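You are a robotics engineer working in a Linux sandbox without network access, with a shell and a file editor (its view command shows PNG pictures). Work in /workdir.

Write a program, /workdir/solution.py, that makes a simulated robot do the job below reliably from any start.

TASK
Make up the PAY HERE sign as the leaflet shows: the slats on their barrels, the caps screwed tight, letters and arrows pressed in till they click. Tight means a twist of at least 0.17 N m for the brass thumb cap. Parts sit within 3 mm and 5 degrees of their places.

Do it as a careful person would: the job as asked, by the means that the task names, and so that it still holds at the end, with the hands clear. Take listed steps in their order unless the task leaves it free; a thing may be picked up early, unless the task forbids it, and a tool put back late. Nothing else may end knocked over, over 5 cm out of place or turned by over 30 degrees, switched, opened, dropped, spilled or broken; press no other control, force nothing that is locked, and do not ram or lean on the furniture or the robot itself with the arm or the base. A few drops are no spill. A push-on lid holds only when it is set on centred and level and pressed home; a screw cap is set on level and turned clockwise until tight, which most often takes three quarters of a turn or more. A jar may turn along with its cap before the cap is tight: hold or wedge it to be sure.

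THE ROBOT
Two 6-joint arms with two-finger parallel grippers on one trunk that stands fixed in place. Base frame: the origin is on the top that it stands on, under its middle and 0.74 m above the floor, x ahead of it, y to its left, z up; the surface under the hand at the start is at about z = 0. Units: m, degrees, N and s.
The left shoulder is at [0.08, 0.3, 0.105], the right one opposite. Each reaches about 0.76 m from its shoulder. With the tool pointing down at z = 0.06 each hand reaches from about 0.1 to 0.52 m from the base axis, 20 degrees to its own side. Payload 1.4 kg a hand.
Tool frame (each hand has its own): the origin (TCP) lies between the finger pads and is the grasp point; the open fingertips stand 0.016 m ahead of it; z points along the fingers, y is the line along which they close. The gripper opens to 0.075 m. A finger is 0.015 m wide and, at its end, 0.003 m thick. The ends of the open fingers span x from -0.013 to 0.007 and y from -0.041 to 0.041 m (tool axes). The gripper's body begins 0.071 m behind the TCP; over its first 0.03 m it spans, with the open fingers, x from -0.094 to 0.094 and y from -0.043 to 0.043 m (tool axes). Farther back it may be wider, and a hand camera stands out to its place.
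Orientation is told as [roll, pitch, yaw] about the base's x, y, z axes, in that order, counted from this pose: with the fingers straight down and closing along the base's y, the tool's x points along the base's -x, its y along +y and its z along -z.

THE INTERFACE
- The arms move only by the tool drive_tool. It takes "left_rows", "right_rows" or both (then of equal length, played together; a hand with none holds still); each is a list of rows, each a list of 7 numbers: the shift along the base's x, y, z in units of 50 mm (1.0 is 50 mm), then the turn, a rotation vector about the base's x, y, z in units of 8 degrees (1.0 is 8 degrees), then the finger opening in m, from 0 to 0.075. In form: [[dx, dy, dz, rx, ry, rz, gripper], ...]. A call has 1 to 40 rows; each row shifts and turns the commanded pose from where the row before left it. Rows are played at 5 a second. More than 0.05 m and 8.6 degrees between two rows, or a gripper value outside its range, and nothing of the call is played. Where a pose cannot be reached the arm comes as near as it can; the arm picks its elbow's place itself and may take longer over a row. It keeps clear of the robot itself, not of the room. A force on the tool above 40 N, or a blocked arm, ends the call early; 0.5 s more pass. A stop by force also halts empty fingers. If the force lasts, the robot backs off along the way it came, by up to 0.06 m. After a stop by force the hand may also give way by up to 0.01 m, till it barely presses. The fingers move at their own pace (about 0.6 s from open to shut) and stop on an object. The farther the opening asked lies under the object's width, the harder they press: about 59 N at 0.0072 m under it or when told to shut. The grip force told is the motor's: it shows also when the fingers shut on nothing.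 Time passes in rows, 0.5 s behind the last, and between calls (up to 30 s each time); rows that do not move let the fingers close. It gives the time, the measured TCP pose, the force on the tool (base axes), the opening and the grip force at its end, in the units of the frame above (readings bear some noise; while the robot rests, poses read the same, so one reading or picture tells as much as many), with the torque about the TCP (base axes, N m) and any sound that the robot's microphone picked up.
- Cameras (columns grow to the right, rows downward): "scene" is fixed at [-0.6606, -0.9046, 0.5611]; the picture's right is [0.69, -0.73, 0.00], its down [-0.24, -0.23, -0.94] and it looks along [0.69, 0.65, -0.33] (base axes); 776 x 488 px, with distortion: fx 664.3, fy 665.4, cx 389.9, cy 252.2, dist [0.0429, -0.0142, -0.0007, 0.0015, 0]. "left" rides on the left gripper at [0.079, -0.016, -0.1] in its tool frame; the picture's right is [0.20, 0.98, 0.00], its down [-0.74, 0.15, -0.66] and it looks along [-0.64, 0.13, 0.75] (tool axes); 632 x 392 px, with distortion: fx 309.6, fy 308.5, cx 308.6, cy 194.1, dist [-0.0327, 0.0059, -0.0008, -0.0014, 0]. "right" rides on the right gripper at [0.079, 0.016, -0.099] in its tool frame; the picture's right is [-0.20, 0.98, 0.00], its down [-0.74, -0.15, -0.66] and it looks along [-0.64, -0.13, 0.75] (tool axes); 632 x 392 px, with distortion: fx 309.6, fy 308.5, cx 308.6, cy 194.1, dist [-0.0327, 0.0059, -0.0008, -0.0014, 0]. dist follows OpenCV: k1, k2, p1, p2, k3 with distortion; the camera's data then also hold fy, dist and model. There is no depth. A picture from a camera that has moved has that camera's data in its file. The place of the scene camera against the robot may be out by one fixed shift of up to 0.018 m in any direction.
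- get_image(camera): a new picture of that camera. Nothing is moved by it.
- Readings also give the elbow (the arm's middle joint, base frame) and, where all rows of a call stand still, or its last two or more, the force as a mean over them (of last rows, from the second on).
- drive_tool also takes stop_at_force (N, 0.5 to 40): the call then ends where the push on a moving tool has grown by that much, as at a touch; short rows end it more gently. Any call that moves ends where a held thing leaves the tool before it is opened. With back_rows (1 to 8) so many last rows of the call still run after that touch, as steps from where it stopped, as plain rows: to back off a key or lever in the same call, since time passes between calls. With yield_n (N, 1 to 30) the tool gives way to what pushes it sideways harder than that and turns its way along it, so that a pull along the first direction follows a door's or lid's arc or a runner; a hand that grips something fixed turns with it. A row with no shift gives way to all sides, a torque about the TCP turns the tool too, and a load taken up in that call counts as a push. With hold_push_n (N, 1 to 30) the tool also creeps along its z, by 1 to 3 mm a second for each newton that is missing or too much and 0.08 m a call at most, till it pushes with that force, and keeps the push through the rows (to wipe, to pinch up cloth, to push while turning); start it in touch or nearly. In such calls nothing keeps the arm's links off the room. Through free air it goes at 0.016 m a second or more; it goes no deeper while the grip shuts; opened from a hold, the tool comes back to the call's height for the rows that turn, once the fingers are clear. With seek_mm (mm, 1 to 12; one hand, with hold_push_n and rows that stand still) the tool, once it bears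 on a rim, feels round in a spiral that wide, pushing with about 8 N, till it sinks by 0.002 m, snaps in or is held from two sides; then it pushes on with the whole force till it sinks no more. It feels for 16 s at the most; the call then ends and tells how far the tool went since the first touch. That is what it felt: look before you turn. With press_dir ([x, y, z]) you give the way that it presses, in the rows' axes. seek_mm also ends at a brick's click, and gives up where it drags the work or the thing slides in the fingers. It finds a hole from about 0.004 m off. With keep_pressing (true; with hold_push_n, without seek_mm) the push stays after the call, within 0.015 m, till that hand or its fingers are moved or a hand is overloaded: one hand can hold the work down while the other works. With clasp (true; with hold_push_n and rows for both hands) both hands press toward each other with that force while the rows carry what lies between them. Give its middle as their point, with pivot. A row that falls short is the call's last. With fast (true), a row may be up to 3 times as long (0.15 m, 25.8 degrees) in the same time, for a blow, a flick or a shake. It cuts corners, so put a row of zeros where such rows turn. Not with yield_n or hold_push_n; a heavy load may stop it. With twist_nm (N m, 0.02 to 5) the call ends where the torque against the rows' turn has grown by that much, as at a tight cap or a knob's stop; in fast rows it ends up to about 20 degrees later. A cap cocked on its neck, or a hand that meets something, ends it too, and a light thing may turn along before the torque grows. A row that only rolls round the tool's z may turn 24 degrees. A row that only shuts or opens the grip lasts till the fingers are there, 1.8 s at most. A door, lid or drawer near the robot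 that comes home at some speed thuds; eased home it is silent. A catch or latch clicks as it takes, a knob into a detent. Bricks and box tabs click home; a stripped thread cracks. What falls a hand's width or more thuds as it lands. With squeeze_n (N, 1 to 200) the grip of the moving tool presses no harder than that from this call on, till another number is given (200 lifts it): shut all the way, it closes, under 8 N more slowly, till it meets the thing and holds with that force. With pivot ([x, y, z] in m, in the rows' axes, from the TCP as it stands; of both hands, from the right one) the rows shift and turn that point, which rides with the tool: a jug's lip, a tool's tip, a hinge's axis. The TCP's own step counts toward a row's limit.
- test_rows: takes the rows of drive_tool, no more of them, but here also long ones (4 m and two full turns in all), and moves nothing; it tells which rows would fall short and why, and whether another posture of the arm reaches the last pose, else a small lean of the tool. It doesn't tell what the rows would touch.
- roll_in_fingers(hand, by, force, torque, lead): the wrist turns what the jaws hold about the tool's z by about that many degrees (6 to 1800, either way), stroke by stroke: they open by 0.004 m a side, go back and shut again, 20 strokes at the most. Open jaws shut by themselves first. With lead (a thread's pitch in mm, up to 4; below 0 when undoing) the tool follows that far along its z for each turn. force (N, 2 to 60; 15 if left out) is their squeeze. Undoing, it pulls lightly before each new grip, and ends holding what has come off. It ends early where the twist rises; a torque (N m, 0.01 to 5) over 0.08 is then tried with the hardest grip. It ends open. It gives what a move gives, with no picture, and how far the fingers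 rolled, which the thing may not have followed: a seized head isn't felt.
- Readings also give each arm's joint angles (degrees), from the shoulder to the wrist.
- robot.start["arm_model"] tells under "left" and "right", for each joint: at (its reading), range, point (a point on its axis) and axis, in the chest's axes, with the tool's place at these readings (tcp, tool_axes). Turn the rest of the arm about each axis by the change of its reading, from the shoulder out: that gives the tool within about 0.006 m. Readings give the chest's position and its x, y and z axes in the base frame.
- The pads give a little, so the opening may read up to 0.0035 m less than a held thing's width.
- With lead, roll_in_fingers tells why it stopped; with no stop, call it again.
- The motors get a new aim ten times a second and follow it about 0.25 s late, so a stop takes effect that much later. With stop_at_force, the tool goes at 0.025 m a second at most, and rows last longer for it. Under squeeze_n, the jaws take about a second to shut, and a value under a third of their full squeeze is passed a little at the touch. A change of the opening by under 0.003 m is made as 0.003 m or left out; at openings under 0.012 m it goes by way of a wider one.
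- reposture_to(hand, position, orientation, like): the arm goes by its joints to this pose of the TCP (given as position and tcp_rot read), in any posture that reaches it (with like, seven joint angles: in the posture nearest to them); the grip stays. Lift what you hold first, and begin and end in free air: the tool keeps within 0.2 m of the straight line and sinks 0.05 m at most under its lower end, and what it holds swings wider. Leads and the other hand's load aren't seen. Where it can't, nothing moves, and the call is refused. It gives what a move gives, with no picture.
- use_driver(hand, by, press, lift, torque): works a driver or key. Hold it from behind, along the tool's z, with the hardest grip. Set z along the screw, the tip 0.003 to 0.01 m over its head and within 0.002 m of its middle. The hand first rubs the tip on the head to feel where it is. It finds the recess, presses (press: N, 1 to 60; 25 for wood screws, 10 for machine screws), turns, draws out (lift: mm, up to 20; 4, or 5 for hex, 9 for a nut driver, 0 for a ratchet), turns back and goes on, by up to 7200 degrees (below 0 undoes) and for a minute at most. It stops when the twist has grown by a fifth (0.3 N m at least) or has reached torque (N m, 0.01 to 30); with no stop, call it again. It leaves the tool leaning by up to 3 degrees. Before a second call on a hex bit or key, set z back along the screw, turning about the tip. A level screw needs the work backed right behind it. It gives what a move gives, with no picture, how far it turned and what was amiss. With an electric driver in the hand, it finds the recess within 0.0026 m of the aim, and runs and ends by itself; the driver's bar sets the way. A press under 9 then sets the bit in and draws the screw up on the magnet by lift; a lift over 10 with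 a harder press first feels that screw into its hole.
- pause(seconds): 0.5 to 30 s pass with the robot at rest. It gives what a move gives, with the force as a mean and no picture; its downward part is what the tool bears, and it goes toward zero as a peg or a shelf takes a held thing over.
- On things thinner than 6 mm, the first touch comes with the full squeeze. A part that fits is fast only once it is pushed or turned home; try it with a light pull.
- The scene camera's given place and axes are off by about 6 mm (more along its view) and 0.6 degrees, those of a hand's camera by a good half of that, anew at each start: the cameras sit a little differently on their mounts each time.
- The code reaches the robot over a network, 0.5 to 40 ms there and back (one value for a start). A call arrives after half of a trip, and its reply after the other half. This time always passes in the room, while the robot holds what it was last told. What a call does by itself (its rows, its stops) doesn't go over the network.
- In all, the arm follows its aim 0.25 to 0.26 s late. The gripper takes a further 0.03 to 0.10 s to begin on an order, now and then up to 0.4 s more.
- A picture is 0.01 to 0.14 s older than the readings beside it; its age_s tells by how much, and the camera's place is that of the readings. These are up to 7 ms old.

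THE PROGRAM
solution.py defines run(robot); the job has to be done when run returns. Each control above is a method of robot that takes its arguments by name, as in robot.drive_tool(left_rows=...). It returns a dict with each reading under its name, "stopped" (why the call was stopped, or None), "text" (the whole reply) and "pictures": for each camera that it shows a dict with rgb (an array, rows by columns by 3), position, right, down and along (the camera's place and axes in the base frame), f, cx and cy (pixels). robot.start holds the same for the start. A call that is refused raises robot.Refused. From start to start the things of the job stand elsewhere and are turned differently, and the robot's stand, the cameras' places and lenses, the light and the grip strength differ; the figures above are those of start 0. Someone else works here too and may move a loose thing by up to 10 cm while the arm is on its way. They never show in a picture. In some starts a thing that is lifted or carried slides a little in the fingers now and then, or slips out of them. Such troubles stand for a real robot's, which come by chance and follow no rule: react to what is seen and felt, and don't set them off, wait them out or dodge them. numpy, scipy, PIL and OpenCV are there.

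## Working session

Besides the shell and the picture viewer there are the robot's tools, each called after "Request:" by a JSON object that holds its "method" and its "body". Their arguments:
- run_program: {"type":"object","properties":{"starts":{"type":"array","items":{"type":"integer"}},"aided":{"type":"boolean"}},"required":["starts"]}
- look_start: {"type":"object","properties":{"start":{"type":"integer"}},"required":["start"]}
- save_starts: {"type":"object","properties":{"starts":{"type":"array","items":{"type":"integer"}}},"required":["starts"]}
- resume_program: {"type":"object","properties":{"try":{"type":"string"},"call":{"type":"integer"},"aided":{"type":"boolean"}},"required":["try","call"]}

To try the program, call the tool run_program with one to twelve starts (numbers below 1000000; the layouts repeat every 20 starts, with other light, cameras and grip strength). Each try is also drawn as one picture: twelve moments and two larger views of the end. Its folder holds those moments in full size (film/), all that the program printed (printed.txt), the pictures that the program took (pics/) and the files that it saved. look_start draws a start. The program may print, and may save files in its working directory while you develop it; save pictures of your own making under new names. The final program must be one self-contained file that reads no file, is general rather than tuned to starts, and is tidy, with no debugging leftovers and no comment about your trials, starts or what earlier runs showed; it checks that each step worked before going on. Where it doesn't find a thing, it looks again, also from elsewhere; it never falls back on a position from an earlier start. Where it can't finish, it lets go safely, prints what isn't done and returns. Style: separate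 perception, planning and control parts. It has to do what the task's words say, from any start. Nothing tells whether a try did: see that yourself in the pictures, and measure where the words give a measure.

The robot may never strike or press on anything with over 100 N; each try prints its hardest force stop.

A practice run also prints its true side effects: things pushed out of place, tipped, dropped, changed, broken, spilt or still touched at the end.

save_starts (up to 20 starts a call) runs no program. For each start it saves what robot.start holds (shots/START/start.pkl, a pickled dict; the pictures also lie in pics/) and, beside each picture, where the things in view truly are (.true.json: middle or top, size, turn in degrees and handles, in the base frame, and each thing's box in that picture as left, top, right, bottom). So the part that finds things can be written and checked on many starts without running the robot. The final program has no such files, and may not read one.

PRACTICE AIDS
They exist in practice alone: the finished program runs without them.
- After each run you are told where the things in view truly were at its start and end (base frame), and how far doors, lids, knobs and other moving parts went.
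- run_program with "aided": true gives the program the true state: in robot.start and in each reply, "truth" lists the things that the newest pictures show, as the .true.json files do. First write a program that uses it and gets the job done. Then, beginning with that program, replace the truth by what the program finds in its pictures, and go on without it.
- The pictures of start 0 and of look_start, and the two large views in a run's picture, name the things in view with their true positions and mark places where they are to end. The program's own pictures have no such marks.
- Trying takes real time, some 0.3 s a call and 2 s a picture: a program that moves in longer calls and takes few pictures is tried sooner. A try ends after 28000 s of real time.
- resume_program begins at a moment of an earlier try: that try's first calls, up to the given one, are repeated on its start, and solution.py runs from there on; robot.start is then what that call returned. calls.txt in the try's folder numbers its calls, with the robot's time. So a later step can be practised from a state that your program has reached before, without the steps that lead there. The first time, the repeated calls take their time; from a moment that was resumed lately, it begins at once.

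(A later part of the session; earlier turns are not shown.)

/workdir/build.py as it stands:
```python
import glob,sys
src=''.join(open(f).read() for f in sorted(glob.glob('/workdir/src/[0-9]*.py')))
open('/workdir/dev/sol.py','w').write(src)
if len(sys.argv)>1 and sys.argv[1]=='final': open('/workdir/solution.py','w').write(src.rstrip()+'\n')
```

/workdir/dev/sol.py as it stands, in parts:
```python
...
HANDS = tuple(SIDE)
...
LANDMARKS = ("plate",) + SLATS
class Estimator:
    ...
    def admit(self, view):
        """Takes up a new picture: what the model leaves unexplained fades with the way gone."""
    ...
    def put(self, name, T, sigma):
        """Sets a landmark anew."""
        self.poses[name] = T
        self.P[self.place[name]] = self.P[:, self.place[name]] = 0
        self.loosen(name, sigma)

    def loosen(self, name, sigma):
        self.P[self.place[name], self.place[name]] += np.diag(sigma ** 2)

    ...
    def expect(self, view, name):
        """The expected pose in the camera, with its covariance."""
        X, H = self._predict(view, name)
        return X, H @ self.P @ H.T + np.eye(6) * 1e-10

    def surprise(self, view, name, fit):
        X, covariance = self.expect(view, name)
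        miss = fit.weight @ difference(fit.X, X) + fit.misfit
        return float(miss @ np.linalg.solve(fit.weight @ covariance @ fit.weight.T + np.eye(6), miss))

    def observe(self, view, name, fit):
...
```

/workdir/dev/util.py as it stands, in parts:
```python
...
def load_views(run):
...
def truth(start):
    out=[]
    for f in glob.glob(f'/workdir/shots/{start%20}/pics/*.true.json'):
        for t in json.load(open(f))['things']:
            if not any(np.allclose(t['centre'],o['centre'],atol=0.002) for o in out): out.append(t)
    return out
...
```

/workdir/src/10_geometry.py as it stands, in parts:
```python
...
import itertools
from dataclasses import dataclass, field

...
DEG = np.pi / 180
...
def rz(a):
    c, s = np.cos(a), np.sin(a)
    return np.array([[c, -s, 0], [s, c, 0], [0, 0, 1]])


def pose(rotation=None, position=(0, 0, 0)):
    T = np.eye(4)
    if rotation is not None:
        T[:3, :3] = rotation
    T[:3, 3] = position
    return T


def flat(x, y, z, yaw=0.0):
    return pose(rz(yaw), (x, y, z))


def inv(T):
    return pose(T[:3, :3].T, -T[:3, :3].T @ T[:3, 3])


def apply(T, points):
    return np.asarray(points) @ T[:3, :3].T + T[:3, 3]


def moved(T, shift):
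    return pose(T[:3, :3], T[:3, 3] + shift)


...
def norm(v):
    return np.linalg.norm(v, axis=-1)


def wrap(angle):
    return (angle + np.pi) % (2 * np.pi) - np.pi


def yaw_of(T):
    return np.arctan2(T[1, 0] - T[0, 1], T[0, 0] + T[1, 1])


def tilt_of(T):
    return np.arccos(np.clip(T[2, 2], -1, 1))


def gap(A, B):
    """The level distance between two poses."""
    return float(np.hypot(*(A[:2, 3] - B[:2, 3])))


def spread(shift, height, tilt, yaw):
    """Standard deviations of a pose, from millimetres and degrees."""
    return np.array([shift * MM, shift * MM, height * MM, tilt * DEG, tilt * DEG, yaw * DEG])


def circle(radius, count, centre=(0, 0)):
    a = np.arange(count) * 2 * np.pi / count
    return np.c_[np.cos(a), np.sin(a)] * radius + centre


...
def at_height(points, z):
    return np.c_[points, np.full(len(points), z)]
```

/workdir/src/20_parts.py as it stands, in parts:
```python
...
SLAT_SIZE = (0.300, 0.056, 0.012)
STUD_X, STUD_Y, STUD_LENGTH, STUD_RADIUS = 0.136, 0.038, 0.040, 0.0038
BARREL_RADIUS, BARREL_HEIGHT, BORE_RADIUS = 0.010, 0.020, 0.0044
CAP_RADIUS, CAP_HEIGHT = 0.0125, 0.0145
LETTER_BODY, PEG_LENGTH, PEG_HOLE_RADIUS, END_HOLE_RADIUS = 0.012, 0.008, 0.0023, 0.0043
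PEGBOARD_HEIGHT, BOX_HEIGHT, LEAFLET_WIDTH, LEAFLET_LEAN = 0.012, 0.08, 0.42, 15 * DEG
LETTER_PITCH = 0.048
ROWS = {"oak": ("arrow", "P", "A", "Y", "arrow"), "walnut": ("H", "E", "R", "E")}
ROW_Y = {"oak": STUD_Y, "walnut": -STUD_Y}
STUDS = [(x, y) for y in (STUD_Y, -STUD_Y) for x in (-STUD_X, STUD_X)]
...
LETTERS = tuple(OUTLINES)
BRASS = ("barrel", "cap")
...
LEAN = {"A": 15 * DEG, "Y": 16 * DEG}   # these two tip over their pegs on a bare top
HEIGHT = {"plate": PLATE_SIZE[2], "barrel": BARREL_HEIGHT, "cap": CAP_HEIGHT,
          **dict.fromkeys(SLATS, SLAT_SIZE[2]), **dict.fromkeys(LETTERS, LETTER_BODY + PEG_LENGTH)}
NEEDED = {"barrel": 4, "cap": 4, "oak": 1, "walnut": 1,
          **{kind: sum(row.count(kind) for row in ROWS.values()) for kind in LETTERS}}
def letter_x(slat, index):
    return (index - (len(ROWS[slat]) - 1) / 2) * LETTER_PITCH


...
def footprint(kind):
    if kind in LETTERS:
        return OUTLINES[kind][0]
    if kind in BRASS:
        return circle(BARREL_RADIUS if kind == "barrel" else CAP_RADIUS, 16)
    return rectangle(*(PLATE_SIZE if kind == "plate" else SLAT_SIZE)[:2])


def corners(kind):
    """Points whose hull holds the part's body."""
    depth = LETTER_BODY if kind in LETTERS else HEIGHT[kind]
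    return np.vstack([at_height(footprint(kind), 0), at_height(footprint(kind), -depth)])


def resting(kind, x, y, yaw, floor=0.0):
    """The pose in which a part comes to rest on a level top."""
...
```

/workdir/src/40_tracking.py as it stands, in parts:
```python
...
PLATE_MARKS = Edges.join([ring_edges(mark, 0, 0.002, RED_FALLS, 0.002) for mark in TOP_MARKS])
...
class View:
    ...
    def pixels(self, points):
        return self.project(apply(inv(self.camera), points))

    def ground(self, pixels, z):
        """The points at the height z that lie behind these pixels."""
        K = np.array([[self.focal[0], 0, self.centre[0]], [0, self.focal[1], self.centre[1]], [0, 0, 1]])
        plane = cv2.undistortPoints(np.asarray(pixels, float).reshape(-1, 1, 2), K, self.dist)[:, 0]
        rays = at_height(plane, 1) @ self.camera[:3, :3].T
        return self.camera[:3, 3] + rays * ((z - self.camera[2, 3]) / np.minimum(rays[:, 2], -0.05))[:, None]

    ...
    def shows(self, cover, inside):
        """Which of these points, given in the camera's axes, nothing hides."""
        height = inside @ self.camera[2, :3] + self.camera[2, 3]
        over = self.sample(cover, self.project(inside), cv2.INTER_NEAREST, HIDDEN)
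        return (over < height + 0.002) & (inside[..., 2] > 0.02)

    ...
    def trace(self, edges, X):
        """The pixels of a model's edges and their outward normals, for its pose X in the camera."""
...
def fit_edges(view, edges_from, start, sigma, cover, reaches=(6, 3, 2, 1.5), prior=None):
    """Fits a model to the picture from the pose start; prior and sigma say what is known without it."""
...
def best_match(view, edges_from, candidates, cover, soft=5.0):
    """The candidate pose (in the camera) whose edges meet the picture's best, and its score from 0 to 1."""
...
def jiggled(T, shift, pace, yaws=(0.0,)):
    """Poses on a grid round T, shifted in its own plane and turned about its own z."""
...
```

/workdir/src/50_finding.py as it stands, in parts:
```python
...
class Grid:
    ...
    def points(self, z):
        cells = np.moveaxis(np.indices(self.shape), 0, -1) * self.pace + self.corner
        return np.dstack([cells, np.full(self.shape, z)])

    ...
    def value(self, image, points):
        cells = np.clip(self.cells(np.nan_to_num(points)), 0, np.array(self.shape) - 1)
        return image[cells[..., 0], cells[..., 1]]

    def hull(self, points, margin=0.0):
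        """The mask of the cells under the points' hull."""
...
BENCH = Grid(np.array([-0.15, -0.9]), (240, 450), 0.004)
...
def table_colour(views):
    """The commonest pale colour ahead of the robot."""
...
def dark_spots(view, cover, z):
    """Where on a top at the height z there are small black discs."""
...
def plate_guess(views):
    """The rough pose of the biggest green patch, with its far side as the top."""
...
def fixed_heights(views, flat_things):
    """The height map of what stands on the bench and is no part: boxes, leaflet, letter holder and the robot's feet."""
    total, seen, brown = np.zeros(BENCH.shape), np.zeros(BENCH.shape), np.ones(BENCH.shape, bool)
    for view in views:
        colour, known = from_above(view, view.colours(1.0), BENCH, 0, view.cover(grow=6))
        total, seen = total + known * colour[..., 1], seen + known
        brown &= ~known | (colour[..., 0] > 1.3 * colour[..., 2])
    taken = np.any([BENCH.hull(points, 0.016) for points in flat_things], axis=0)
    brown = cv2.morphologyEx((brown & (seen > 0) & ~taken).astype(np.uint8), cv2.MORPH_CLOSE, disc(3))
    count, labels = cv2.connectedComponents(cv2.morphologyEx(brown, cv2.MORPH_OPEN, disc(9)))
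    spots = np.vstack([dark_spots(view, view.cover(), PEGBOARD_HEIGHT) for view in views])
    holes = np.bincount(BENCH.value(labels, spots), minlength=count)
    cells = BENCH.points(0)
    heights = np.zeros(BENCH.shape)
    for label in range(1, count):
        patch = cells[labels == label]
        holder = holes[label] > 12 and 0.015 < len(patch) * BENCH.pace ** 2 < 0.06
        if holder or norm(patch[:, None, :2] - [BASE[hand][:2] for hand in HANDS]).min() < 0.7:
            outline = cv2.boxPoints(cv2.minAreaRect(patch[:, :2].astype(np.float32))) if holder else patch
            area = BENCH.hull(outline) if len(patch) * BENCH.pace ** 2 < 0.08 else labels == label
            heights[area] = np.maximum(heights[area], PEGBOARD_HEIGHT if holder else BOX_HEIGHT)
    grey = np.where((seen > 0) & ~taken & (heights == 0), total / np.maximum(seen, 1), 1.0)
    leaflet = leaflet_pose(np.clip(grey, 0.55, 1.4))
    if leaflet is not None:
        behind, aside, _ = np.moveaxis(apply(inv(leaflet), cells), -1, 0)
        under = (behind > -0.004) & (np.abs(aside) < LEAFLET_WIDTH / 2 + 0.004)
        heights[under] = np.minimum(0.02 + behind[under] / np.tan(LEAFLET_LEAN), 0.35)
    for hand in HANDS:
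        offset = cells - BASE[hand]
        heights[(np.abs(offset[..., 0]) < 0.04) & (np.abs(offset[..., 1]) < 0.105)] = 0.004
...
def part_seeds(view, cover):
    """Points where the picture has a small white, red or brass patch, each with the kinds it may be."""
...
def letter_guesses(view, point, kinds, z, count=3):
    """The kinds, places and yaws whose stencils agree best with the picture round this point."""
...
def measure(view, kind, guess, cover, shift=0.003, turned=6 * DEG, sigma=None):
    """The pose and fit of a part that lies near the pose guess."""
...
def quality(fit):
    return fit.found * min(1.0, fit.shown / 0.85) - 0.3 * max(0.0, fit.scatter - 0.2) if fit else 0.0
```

View /workdir/tmp/a.png

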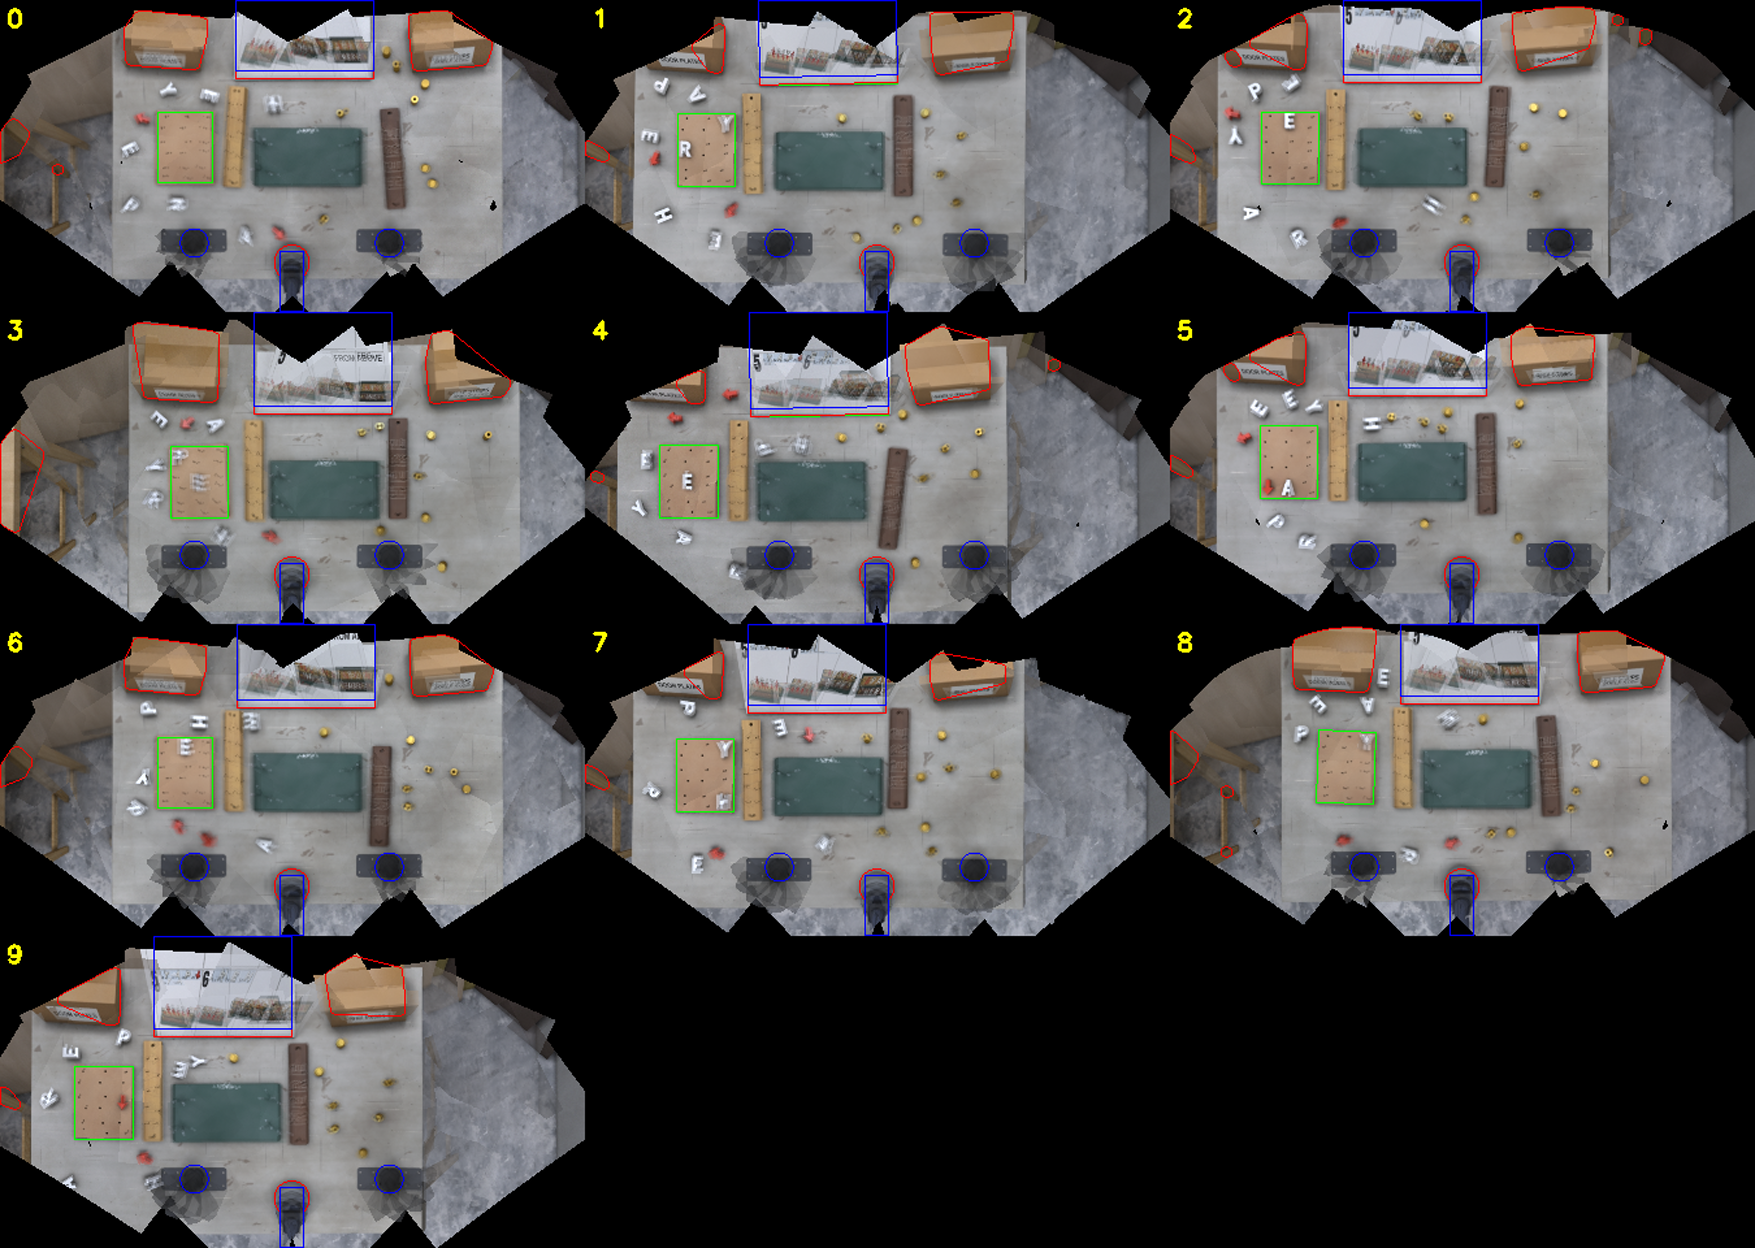

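```bash
cd /workdir; python3 - <<'E'
s=open('src/50_finding.py').read()
a=s.index("    count, labels = cv2.connectedComponents(cv2.morphologyEx(brown"); b=s.index("    grey = np.where((seen > 0)")
s=s[:a]+'''    count, labels = cv2.connectedComponents(cv2.morphologyEx(brown, cv2.MORPH_OPEN, np.ones((2, 2), np.uint8)))
    spots = np.vstack([dark_spots(view, view.cover(), PEGBOARD_HEIGHT) for view in views])
    holes = np.bincount(BENCH.value(labels, spots), minlength=count)
    cells = BENCH.points(0)
    heights = np.zeros(BENCH.shape)
    for label in range(1, count):
        patch = cells[labels == label][:, :2].astype(np.float32)
        area = len(patch) * BENCH.pace ** 2
        if holes[label] > 12 and 0.02 < area < 0.05:
            heights[BENCH.hull(cv2.boxPoints(cv2.minAreaRect(patch)))] = PEGBOARD_HEIGHT
        elif area > 0.003:
            heights[BENCH.hull(patch) if area < 0.07 else labels == label] = BOX_HEIGHT
'''+s[b:]
open('src/50_finding.py','w').write(s)
E
cat > src/55_world.py <<'E'
# =====================================================================
# Perception: the state of the bench
# =====================================================================

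@dataclass(eq=False)
class Slot:
    """A part's place in the finished sign, given in the axes of the plate or of a slat."""
    kind: str
    carrier: str
    offset: np.ndarray
    done: bool = False


@dataclass(eq=False)
class Part:
    kind: str
    pose: np.ndarray
    quality: float = 1.0


def sign_slots():
    """All places of the sign, in the leaflet's order."""
    slots = [Slot("barrel", "plate", flat(*stud, BARREL_HEIGHT)) for stud in STUDS]
    slots += [Slot(slat, "plate", flat(0, ROW_Y[slat], SLAT_TOP)) for slat in SLATS]
    slots += [Slot("cap", "plate", flat(*stud, SLAT_TOP + CAP_HEIGHT)) for stud in STUDS]
    return slots + [Slot(kind, slat, flat(letter_x(slat, i), 0, LETTER_BODY))
                    for slat in SLATS for i, kind in enumerate(ROWS[slat])]


class World:
    def __init__(self):
        self.estimator = Estimator()
        self.slots = sign_slots()
        self.loose = []          # small parts that lie about
        self.lifted = set()      # slats that are not at rest
        self.lost = set()        # landmarks that the last picture should have shown and did not
        self.fixed = np.zeros(BENCH.shape)
        self.white = {}

    # ----- what is where

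    def place_of(self, slot):
        return self.estimator.poses[slot.carrier] @ slot.offset

    def landmarks(self):
        return [name for name in LANDMARKS if name in self.estimator.poses and name not in self.lifted]

    def bodies(self, without=None):
        """Clouds of points round everything that belongs to the job."""
        poses = self.estimator.poses
        things = [(name, poses[name]) for name in self.landmarks() if name != getattr(without, "kind", None)]
        things += [(part.kind, part.pose) for part in self.loose if part is not without]
        things += [(slot.kind, self.place_of(slot)) for slot in self.slots
                   if slot.done and slot.kind not in SLATS and slot is not without]
        studs = [np.vstack([at_height(circle(STUD_RADIUS, 8, stud), z) for z in (0, STUD_LENGTH)])
                 for stud in STUDS if "plate" in poses]
        return [apply(T, corners(kind)) for kind, T in things] + [apply(poses["plate"], stud) for stud in studs]

    def heights(self, without=None):
        heights = self.fixed.copy()
        for body in self.bodies(without):
            area = BENCH.hull(body)
            heights[area] = np.maximum(heights[area], body[:, 2].max())
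        return heights

    def rests(self, kind, x, y, yaw):
        """The poses in which a part may lie at this place."""
        floor = float(BENCH.value(self.fixed, (x, y)))
        floor = floor if floor <= PEGBOARD_HEIGHT else 0.0
        holed = floor == PEGBOARD_HEIGHT
        for name in self.landmarks():
            T = self.estimator.poses[name]
            if np.all(np.abs(apply(inv(T), (x, y, 0))[:2]) < footprint(name).max(axis=0)) and T[2, 3] > floor:
                floor, holed = T[2, 3], name in SLATS
        poses = [resting(kind, x, y, yaw, floor)]
        if kind in LEAN:
            poses.append(flat(x, y, floor + HEIGHT[kind], yaw))
        if holed and kind in LETTERS:
            poses.append(flat(x, y, floor + LETTER_BODY, yaw))
        return [moved(T, (x - T[0, 3], y - T[1, 3], 0)) for T in poses]

    # ----- plate and slats

    def set_out(self, views):
        """Learns the arms' errors and the whole bench from the first pictures."""
        estimator = self.estimator
        for hand in HANDS:
            self.white[hand] = table_colour([view for view in views if view.hand == hand])
        for view in views:
            view.white = self.white[view.hand]
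            estimator.admit(view)
            self.check_mount(view)
            for slat in SLATS:
                self.find_slat(view, slat)
        self.find_plate(views)
        for view in views:
            estimator.admit(view)
            self.track(view, ("plate",))
        self.fixed = fixed_heights(views, [apply(estimator.poses[name], corners(name)) for name in self.landmarks()])
        for view in views:
            self.spot_parts(view)

    def check_mount(self, view):
        X, covariance = self.estimator.expect(view, None)
        fit = fit_edges(view, functools.partial(finger_edges, opening=view.opening), X, covariance,
                        np.full(view.rgb.shape[:2], -1, np.float32), (10, 6, 3, 2, 1.5))
        if fit and fit.found > 0.88:
            self.estimator.observe(view, None, replace(fit, weight=fit.weight / 3, misfit=fit.misfit / 3))

    def find_slat(self, view, slat):
        fit = find_slat(view, slat, view.cover())
        if fit is None:
            return False
        if slat not in self.landmarks() or self.estimator.surprise(view, slat, fit) > 80:
            T = view.camera @ fit.X
            self.estimator.put(slat, flat(*T[:2, 3], SLAT_SIZE[2], yaw_of(T)), spread(50, 0.1, 0.03, 10))
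            self.lifted.discard(slat)
        self.estimator.observe(view, slat, fit)
        return True

    def find_plate(self, views):
        guess = plate_guess(views)
        if guess is None:
            return False
        marks = [sum(best_match(view, lambda eye: PLATE_MARKS, inv(view.camera) @ jiggled(T, 0.008, 0.001), view.cover())[1] ** 3
                     for view in views) for T in (guess, guess @ pose(rz(np.pi)))]
        self.estimator.put("plate", guess @ pose(rz(np.pi * (marks[1] > 1.5 * marks[0]))), spread(5, 0.1, 0.03, 1.5))
        return True

    def track(self, view, names, held=()):
        """Fits the landmarks where they are expected."""
        cover = view.cover(self.bodies() + list(held), grow=4)
        self.lost = set()
        for name in names:
            X, covariance = self.estimator.expect(view, name)
            sure = np.sqrt(np.trace(covariance[:3, :3])) < 0.003
            for widen, reaches in ((1, (4, 3, 2, 1.5) if sure else (8, 6, 4, 3, 2, 1.5)), (9, (14, 10, 7, 4, 3, 2, 1.5))):
                slack = np.diag(spread(2, 0, 0, 0.6) ** 2) * (widen - 1)
                fit = fit_edges(view, functools.partial(model_edges, name), X, covariance + slack, cover, reaches)
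                if fit is None or fit.count / max(fit.found, 0.01) < 25 and fit.shown < 0.2:
                    break
                if fit.found > 0.7:
                    if self.estimator.surprise(view, name, fit) > 50:
                        self.estimator.loosen(name, spread(10, 0.5, 0.2, 3))
                    self.estimator.observe(view, name, fit)
                    break
            else:
                self.lost.add(name)

    def take_in(self, view, held=()):
        view.white = self.white[view.hand]
        self.estimator.admit(view)
        self.track(view, self.landmarks(), held)

    # ----- small parts

    def identify(self, view, point, kinds, cover):
        """The part that explains the patch at this point best."""
        if kinds == BRASS:
            guesses = [(kind, *view.ground(view.pixels(point), HEIGHT[kind] * 0.6 + self.rests(kind, *point[:2], 0)[0][2, 3]
                                           - HEIGHT[kind])[0, :2], 0.0) for kind in kinds]
        else:
            z = self.rests("E", *point[:2], 0)[-1][2, 3]
            point = view.ground(view.pixels(point), z)[0]
            guesses = [(*guess, z) for guess in letter_guesses(view, point, kinds, z)]
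        best = None
        for kind, x, y, yaw, *z in guesses:
            for guess in self.rests(kind, x, y, yaw):
                if z:
                    guess[:3, 3] = view.ground(view.pixels(np.array([x, y, *z])), guess[2, 3])[0]
                T, fit = measure(view, kind, guess, cover, 0.006 if kind in BRASS else 0.003)
                if fit and (best is None or quality(fit) > best.quality):
                    best = Part(kind, T, quality(fit))
        return best

    def spot_parts(self, view, held=()):
        """Adds the loose parts that this picture shows."""
        cover = view.cover(list(held))
        mounted = [self.place_of(slot) for slot in self.slots if slot.done and slot.kind not in SLATS]
        for point, kinds in part_seeds(view, cover):
            known = [part for part in self.loose if norm(part.pose[:2, 3] - point[:2]) < 0.022 and part.kind in kinds]
            if BENCH.value(self.fixed, point) > 0.03 or any(part.quality > 0.9 for part in known):
                continue
            part = self.identify(view, point, kinds, cover)
            if part is None or part.quality < 0.66 or any(gap(T, part.pose) < 0.015 for T in mounted):
                continue
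            rivals = [other for other in self.loose if gap(other.pose, part.pose) < 0.018]
            if all(part.quality > other.quality for other in rivals):
                self.loose = [other for other in self.loose if other not in rivals] + [part]


E
sed -i 's/^from dataclasses import dataclass, field/from dataclasses import dataclass, replace/' src/10_geometry.py
sed -i 's/^LETTER_PITCH = 0.048/LETTER_PITCH = 0.048\nSLAT_TOP = BARREL_HEIGHT + SLAT_SIZE[2]   # above the plate/' src/20_parts.py
python3 build.py; cd dev; cat >> util.py <<'E'
NAMES={'brass barrel':'barrel','brass thumb cap':'cap','red arrow':'arrow','oak slat':'oak','walnut slat':'walnut'}
def kind_of(n): return NAMES.get(n,n[0].upper() if 'shaped' in n else n)
def gauge(w,s):
    T={kind_of(t['name']):t for t in truth(s)}; a=np.array([complex(*w.estimator.poses[k][:2,3]) for k in SLATS]); b=np.array([complex(*T[k]['centre'][:2]) for k in SLATS])
    f=(b[1]-b[0])/(a[1]-a[0]); f/=abs(f); o=b.mean()-f*a.mean(); return flat(o.real,o.imag,0,np.angle(f))
E
cat > t5.py <<'E'
from util import *
import time,pickle
for s in eval(sys.argv[1]):
    V=[v for v in load_views(f'007_start{s}')]; w=World(); t=time.time(); w.set_out(V); G=gauge(w,s); line=f'{s} {time.time()-t:.0f}s plate {yaw_of(w.estimator.poses["plate"])/DEG:.0f}'
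    pickle.dump(w,open(f'../tmp/w{s}.pkl','wb'))
    for k,n in NEEDED.items():
        if k in SLATS: continue
        P=[p for p in w.loose if p.kind==k]; line+=f' | {k}'+(f' **{len(P)}/{n}**' if len(P)!=n else '')
        for p in P:
            T=G@p.pose; c=apply(T,(0,0,-HEIGHT[k]/2)); tr=[t for t in truth(s) if kind_of(t['name'])==k and norm(t['centre'][:2]-c[:2])<0.02]
            line+=f' {p.quality:.2f}'+((f'({norm(tr[0]["centre"]-c)*1000:.0f}'+(f',{wrap(yaw_of(T)-tr[0]["yaw"]*DEG)/DEG:.0f}°' if k in LETTERS else '')+(f',t{tilt_of(T)/DEG:.0f}/{tr[0]["tilt"]}' if k in LEAN else '')+')') if tr else (f'@{c[:2]}' if len(P)!=n else '(?)'))
    print(line,flush=True)
E
python3 t5.py "range(5)" > ../tmp/o1 2>&1 & python3 t5.py "range(5,10)" > ../tmp/o2 2>&1; wait; cat ../tmp/o1 ../tmp/o2
```

```text
0 26s plate -90 | barrel 0.98(1) 0.90(1) 0.83(1) 0.96(1) | cap 0.98(2) 0.89(1) 0.84(1) 0.92(1) | arrow 0.98(3,-1°) 1.00(1,0°) | P 1.00(?) | A 0.95(?) | Y 1.00(1,-1°,t17/16) | H 1.00(1,0°) | E 0.99(2,-1°) 1.00(?) | R 1.00(3,-0°)
1 21s plate -90 | barrel 0.98(1) 0.94(4) 0.97(0) 0.98(0) | cap 0.93(2) 0.99(1) 1.00(4) 0.94(1) | arrow 0.98(2,-1°) 0.97(2,0°) | P 0.98(0,-0°) | A 1.00(1,1°,t14/15) | Y 1.00(7,-1°,t4/0) | H 1.00(2,-0°) | E 1.00(?) 1.00(?) | R 1.00(?)
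2 15s plate -90 | barrel 0.99(2) 0.94(2) 0.91(0) 0.99(3) | cap 0.99(2) 1.00(1) 1.00(1) 1.00(2) | arrow 0.97(?) 0.90(2,-0°) | P 1.00(1,1°) | A 1.00(2,1°,t14/15) | Y 1.00(?) | H 1.00(1,180°) | E 0.99(1,-0°) 1.00(?) | R 1.00(1,-0°)
3 17s plate -90 | barrel 0.99(1) 0.91(1) 0.96(1) 0.97(?) | cap 0.87(0) 0.92(1) 0.94(1) 0.97(1) | arrow 0.92(4,0°) 0.99(3,0°) | P 1.00(3,0°) | A 1.00(4,1°,t15/15) | Y 1.00(4,-1°,t17/16) | H 1.00(4,180°) | E 1.00(?) 1.00(4,-0°) | R 1.00(?)
4 23s plate -90 | barrel 0.93(0) 0.97(1) 0.93(0) 0.96(2) | cap 0.97(1) 1.00(1) 1.00(2) 0.91(1) | arrow 0.94(2,0°) 0.96(2,-0°) | P 1.00(2,1°) | A 1.00(1,1°,t15/15) | Y 1.00(1,-1°,t17/16) | H 1.00(1,-0°) | E 1.00(?) 1.00(?) | R 1.00(?)
5 30s plate -90 | barrel 0.92(3) 0.95(2) 0.99(1) 0.91(1) | cap 0.99(1) 1.00(1) 1.00(1) 0.98(1) | arrow 0.74(8,0°) 0.88(2,-1°) | P 1.00(2,1°) | A 1.00(1,0°,t2/0) | Y 1.00(1,-0°,t17/16) | H 1.00(1,180°) | E 1.00(?) 1.00(?) | R 1.00(?)
6 18s plate -90 | barrel 0.91(1) 0.96(2) 1.00(0) 0.99(1) | cap 0.92(0) 0.99(2) 0.98(3) 1.00(0) | arrow 0.96(3,1°) 0.96(3,1°) | P **2/1** 1.00(2,0°) 0.93@[0.24 0.47] | A 1.00(2,1°,t14/15) | Y 1.00(1,-0°,t15/16) | H 1.00(2,180°) | E 0.96(?) 1.00(?) | R **0/1**
7 17s plate -91 | barrel 0.96(2) 0.91(1) 0.94(2) 0.96(1) | cap 0.96(1) 1.00(2) 1.00(1) 0.93(4) | arrow 0.98(1,-0°) 1.00(2,0°) | P 0.91(1,1°) | A 1.00(?) | Y 1.00(7,-1°,t3/0) | H 1.00(7,-0°) | E 1.00(2,-0°) 1.00(?) | R 1.00(?)
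8 16s plate -90 | barrel 0.90(1) 0.96(1) 0.98(1) 0.92(?) | cap 0.95(1) 0.97(1) 0.99(2) 1.00(2) | arrow 0.99(3,0°) 0.99(2,0°) | P 1.00(2,0°) | A 1.00(2,1°,t15/15) | Y 1.00(8,-1°,t4/0) | H 1.00(1,-179°) | E 1.00(2,0°) 1.00(?) | R 1.00(?)
9 23s plate -90 | barrel 0.91(1) 0.95(?) 0.98(4) 0.98(3) | cap 1.00(0) 1.00(1) 1.00(2) 1.00(3) | arrow 0.99(2,-0°) 0.80(1,-0°) | P 1.00(2,1°) | A **0/1** | Y 1.00(2,-0°,t16/16) | H 1.00(2,-180°) | E 1.00(?) 1.00(2,1°) | R 1.00(?)
```

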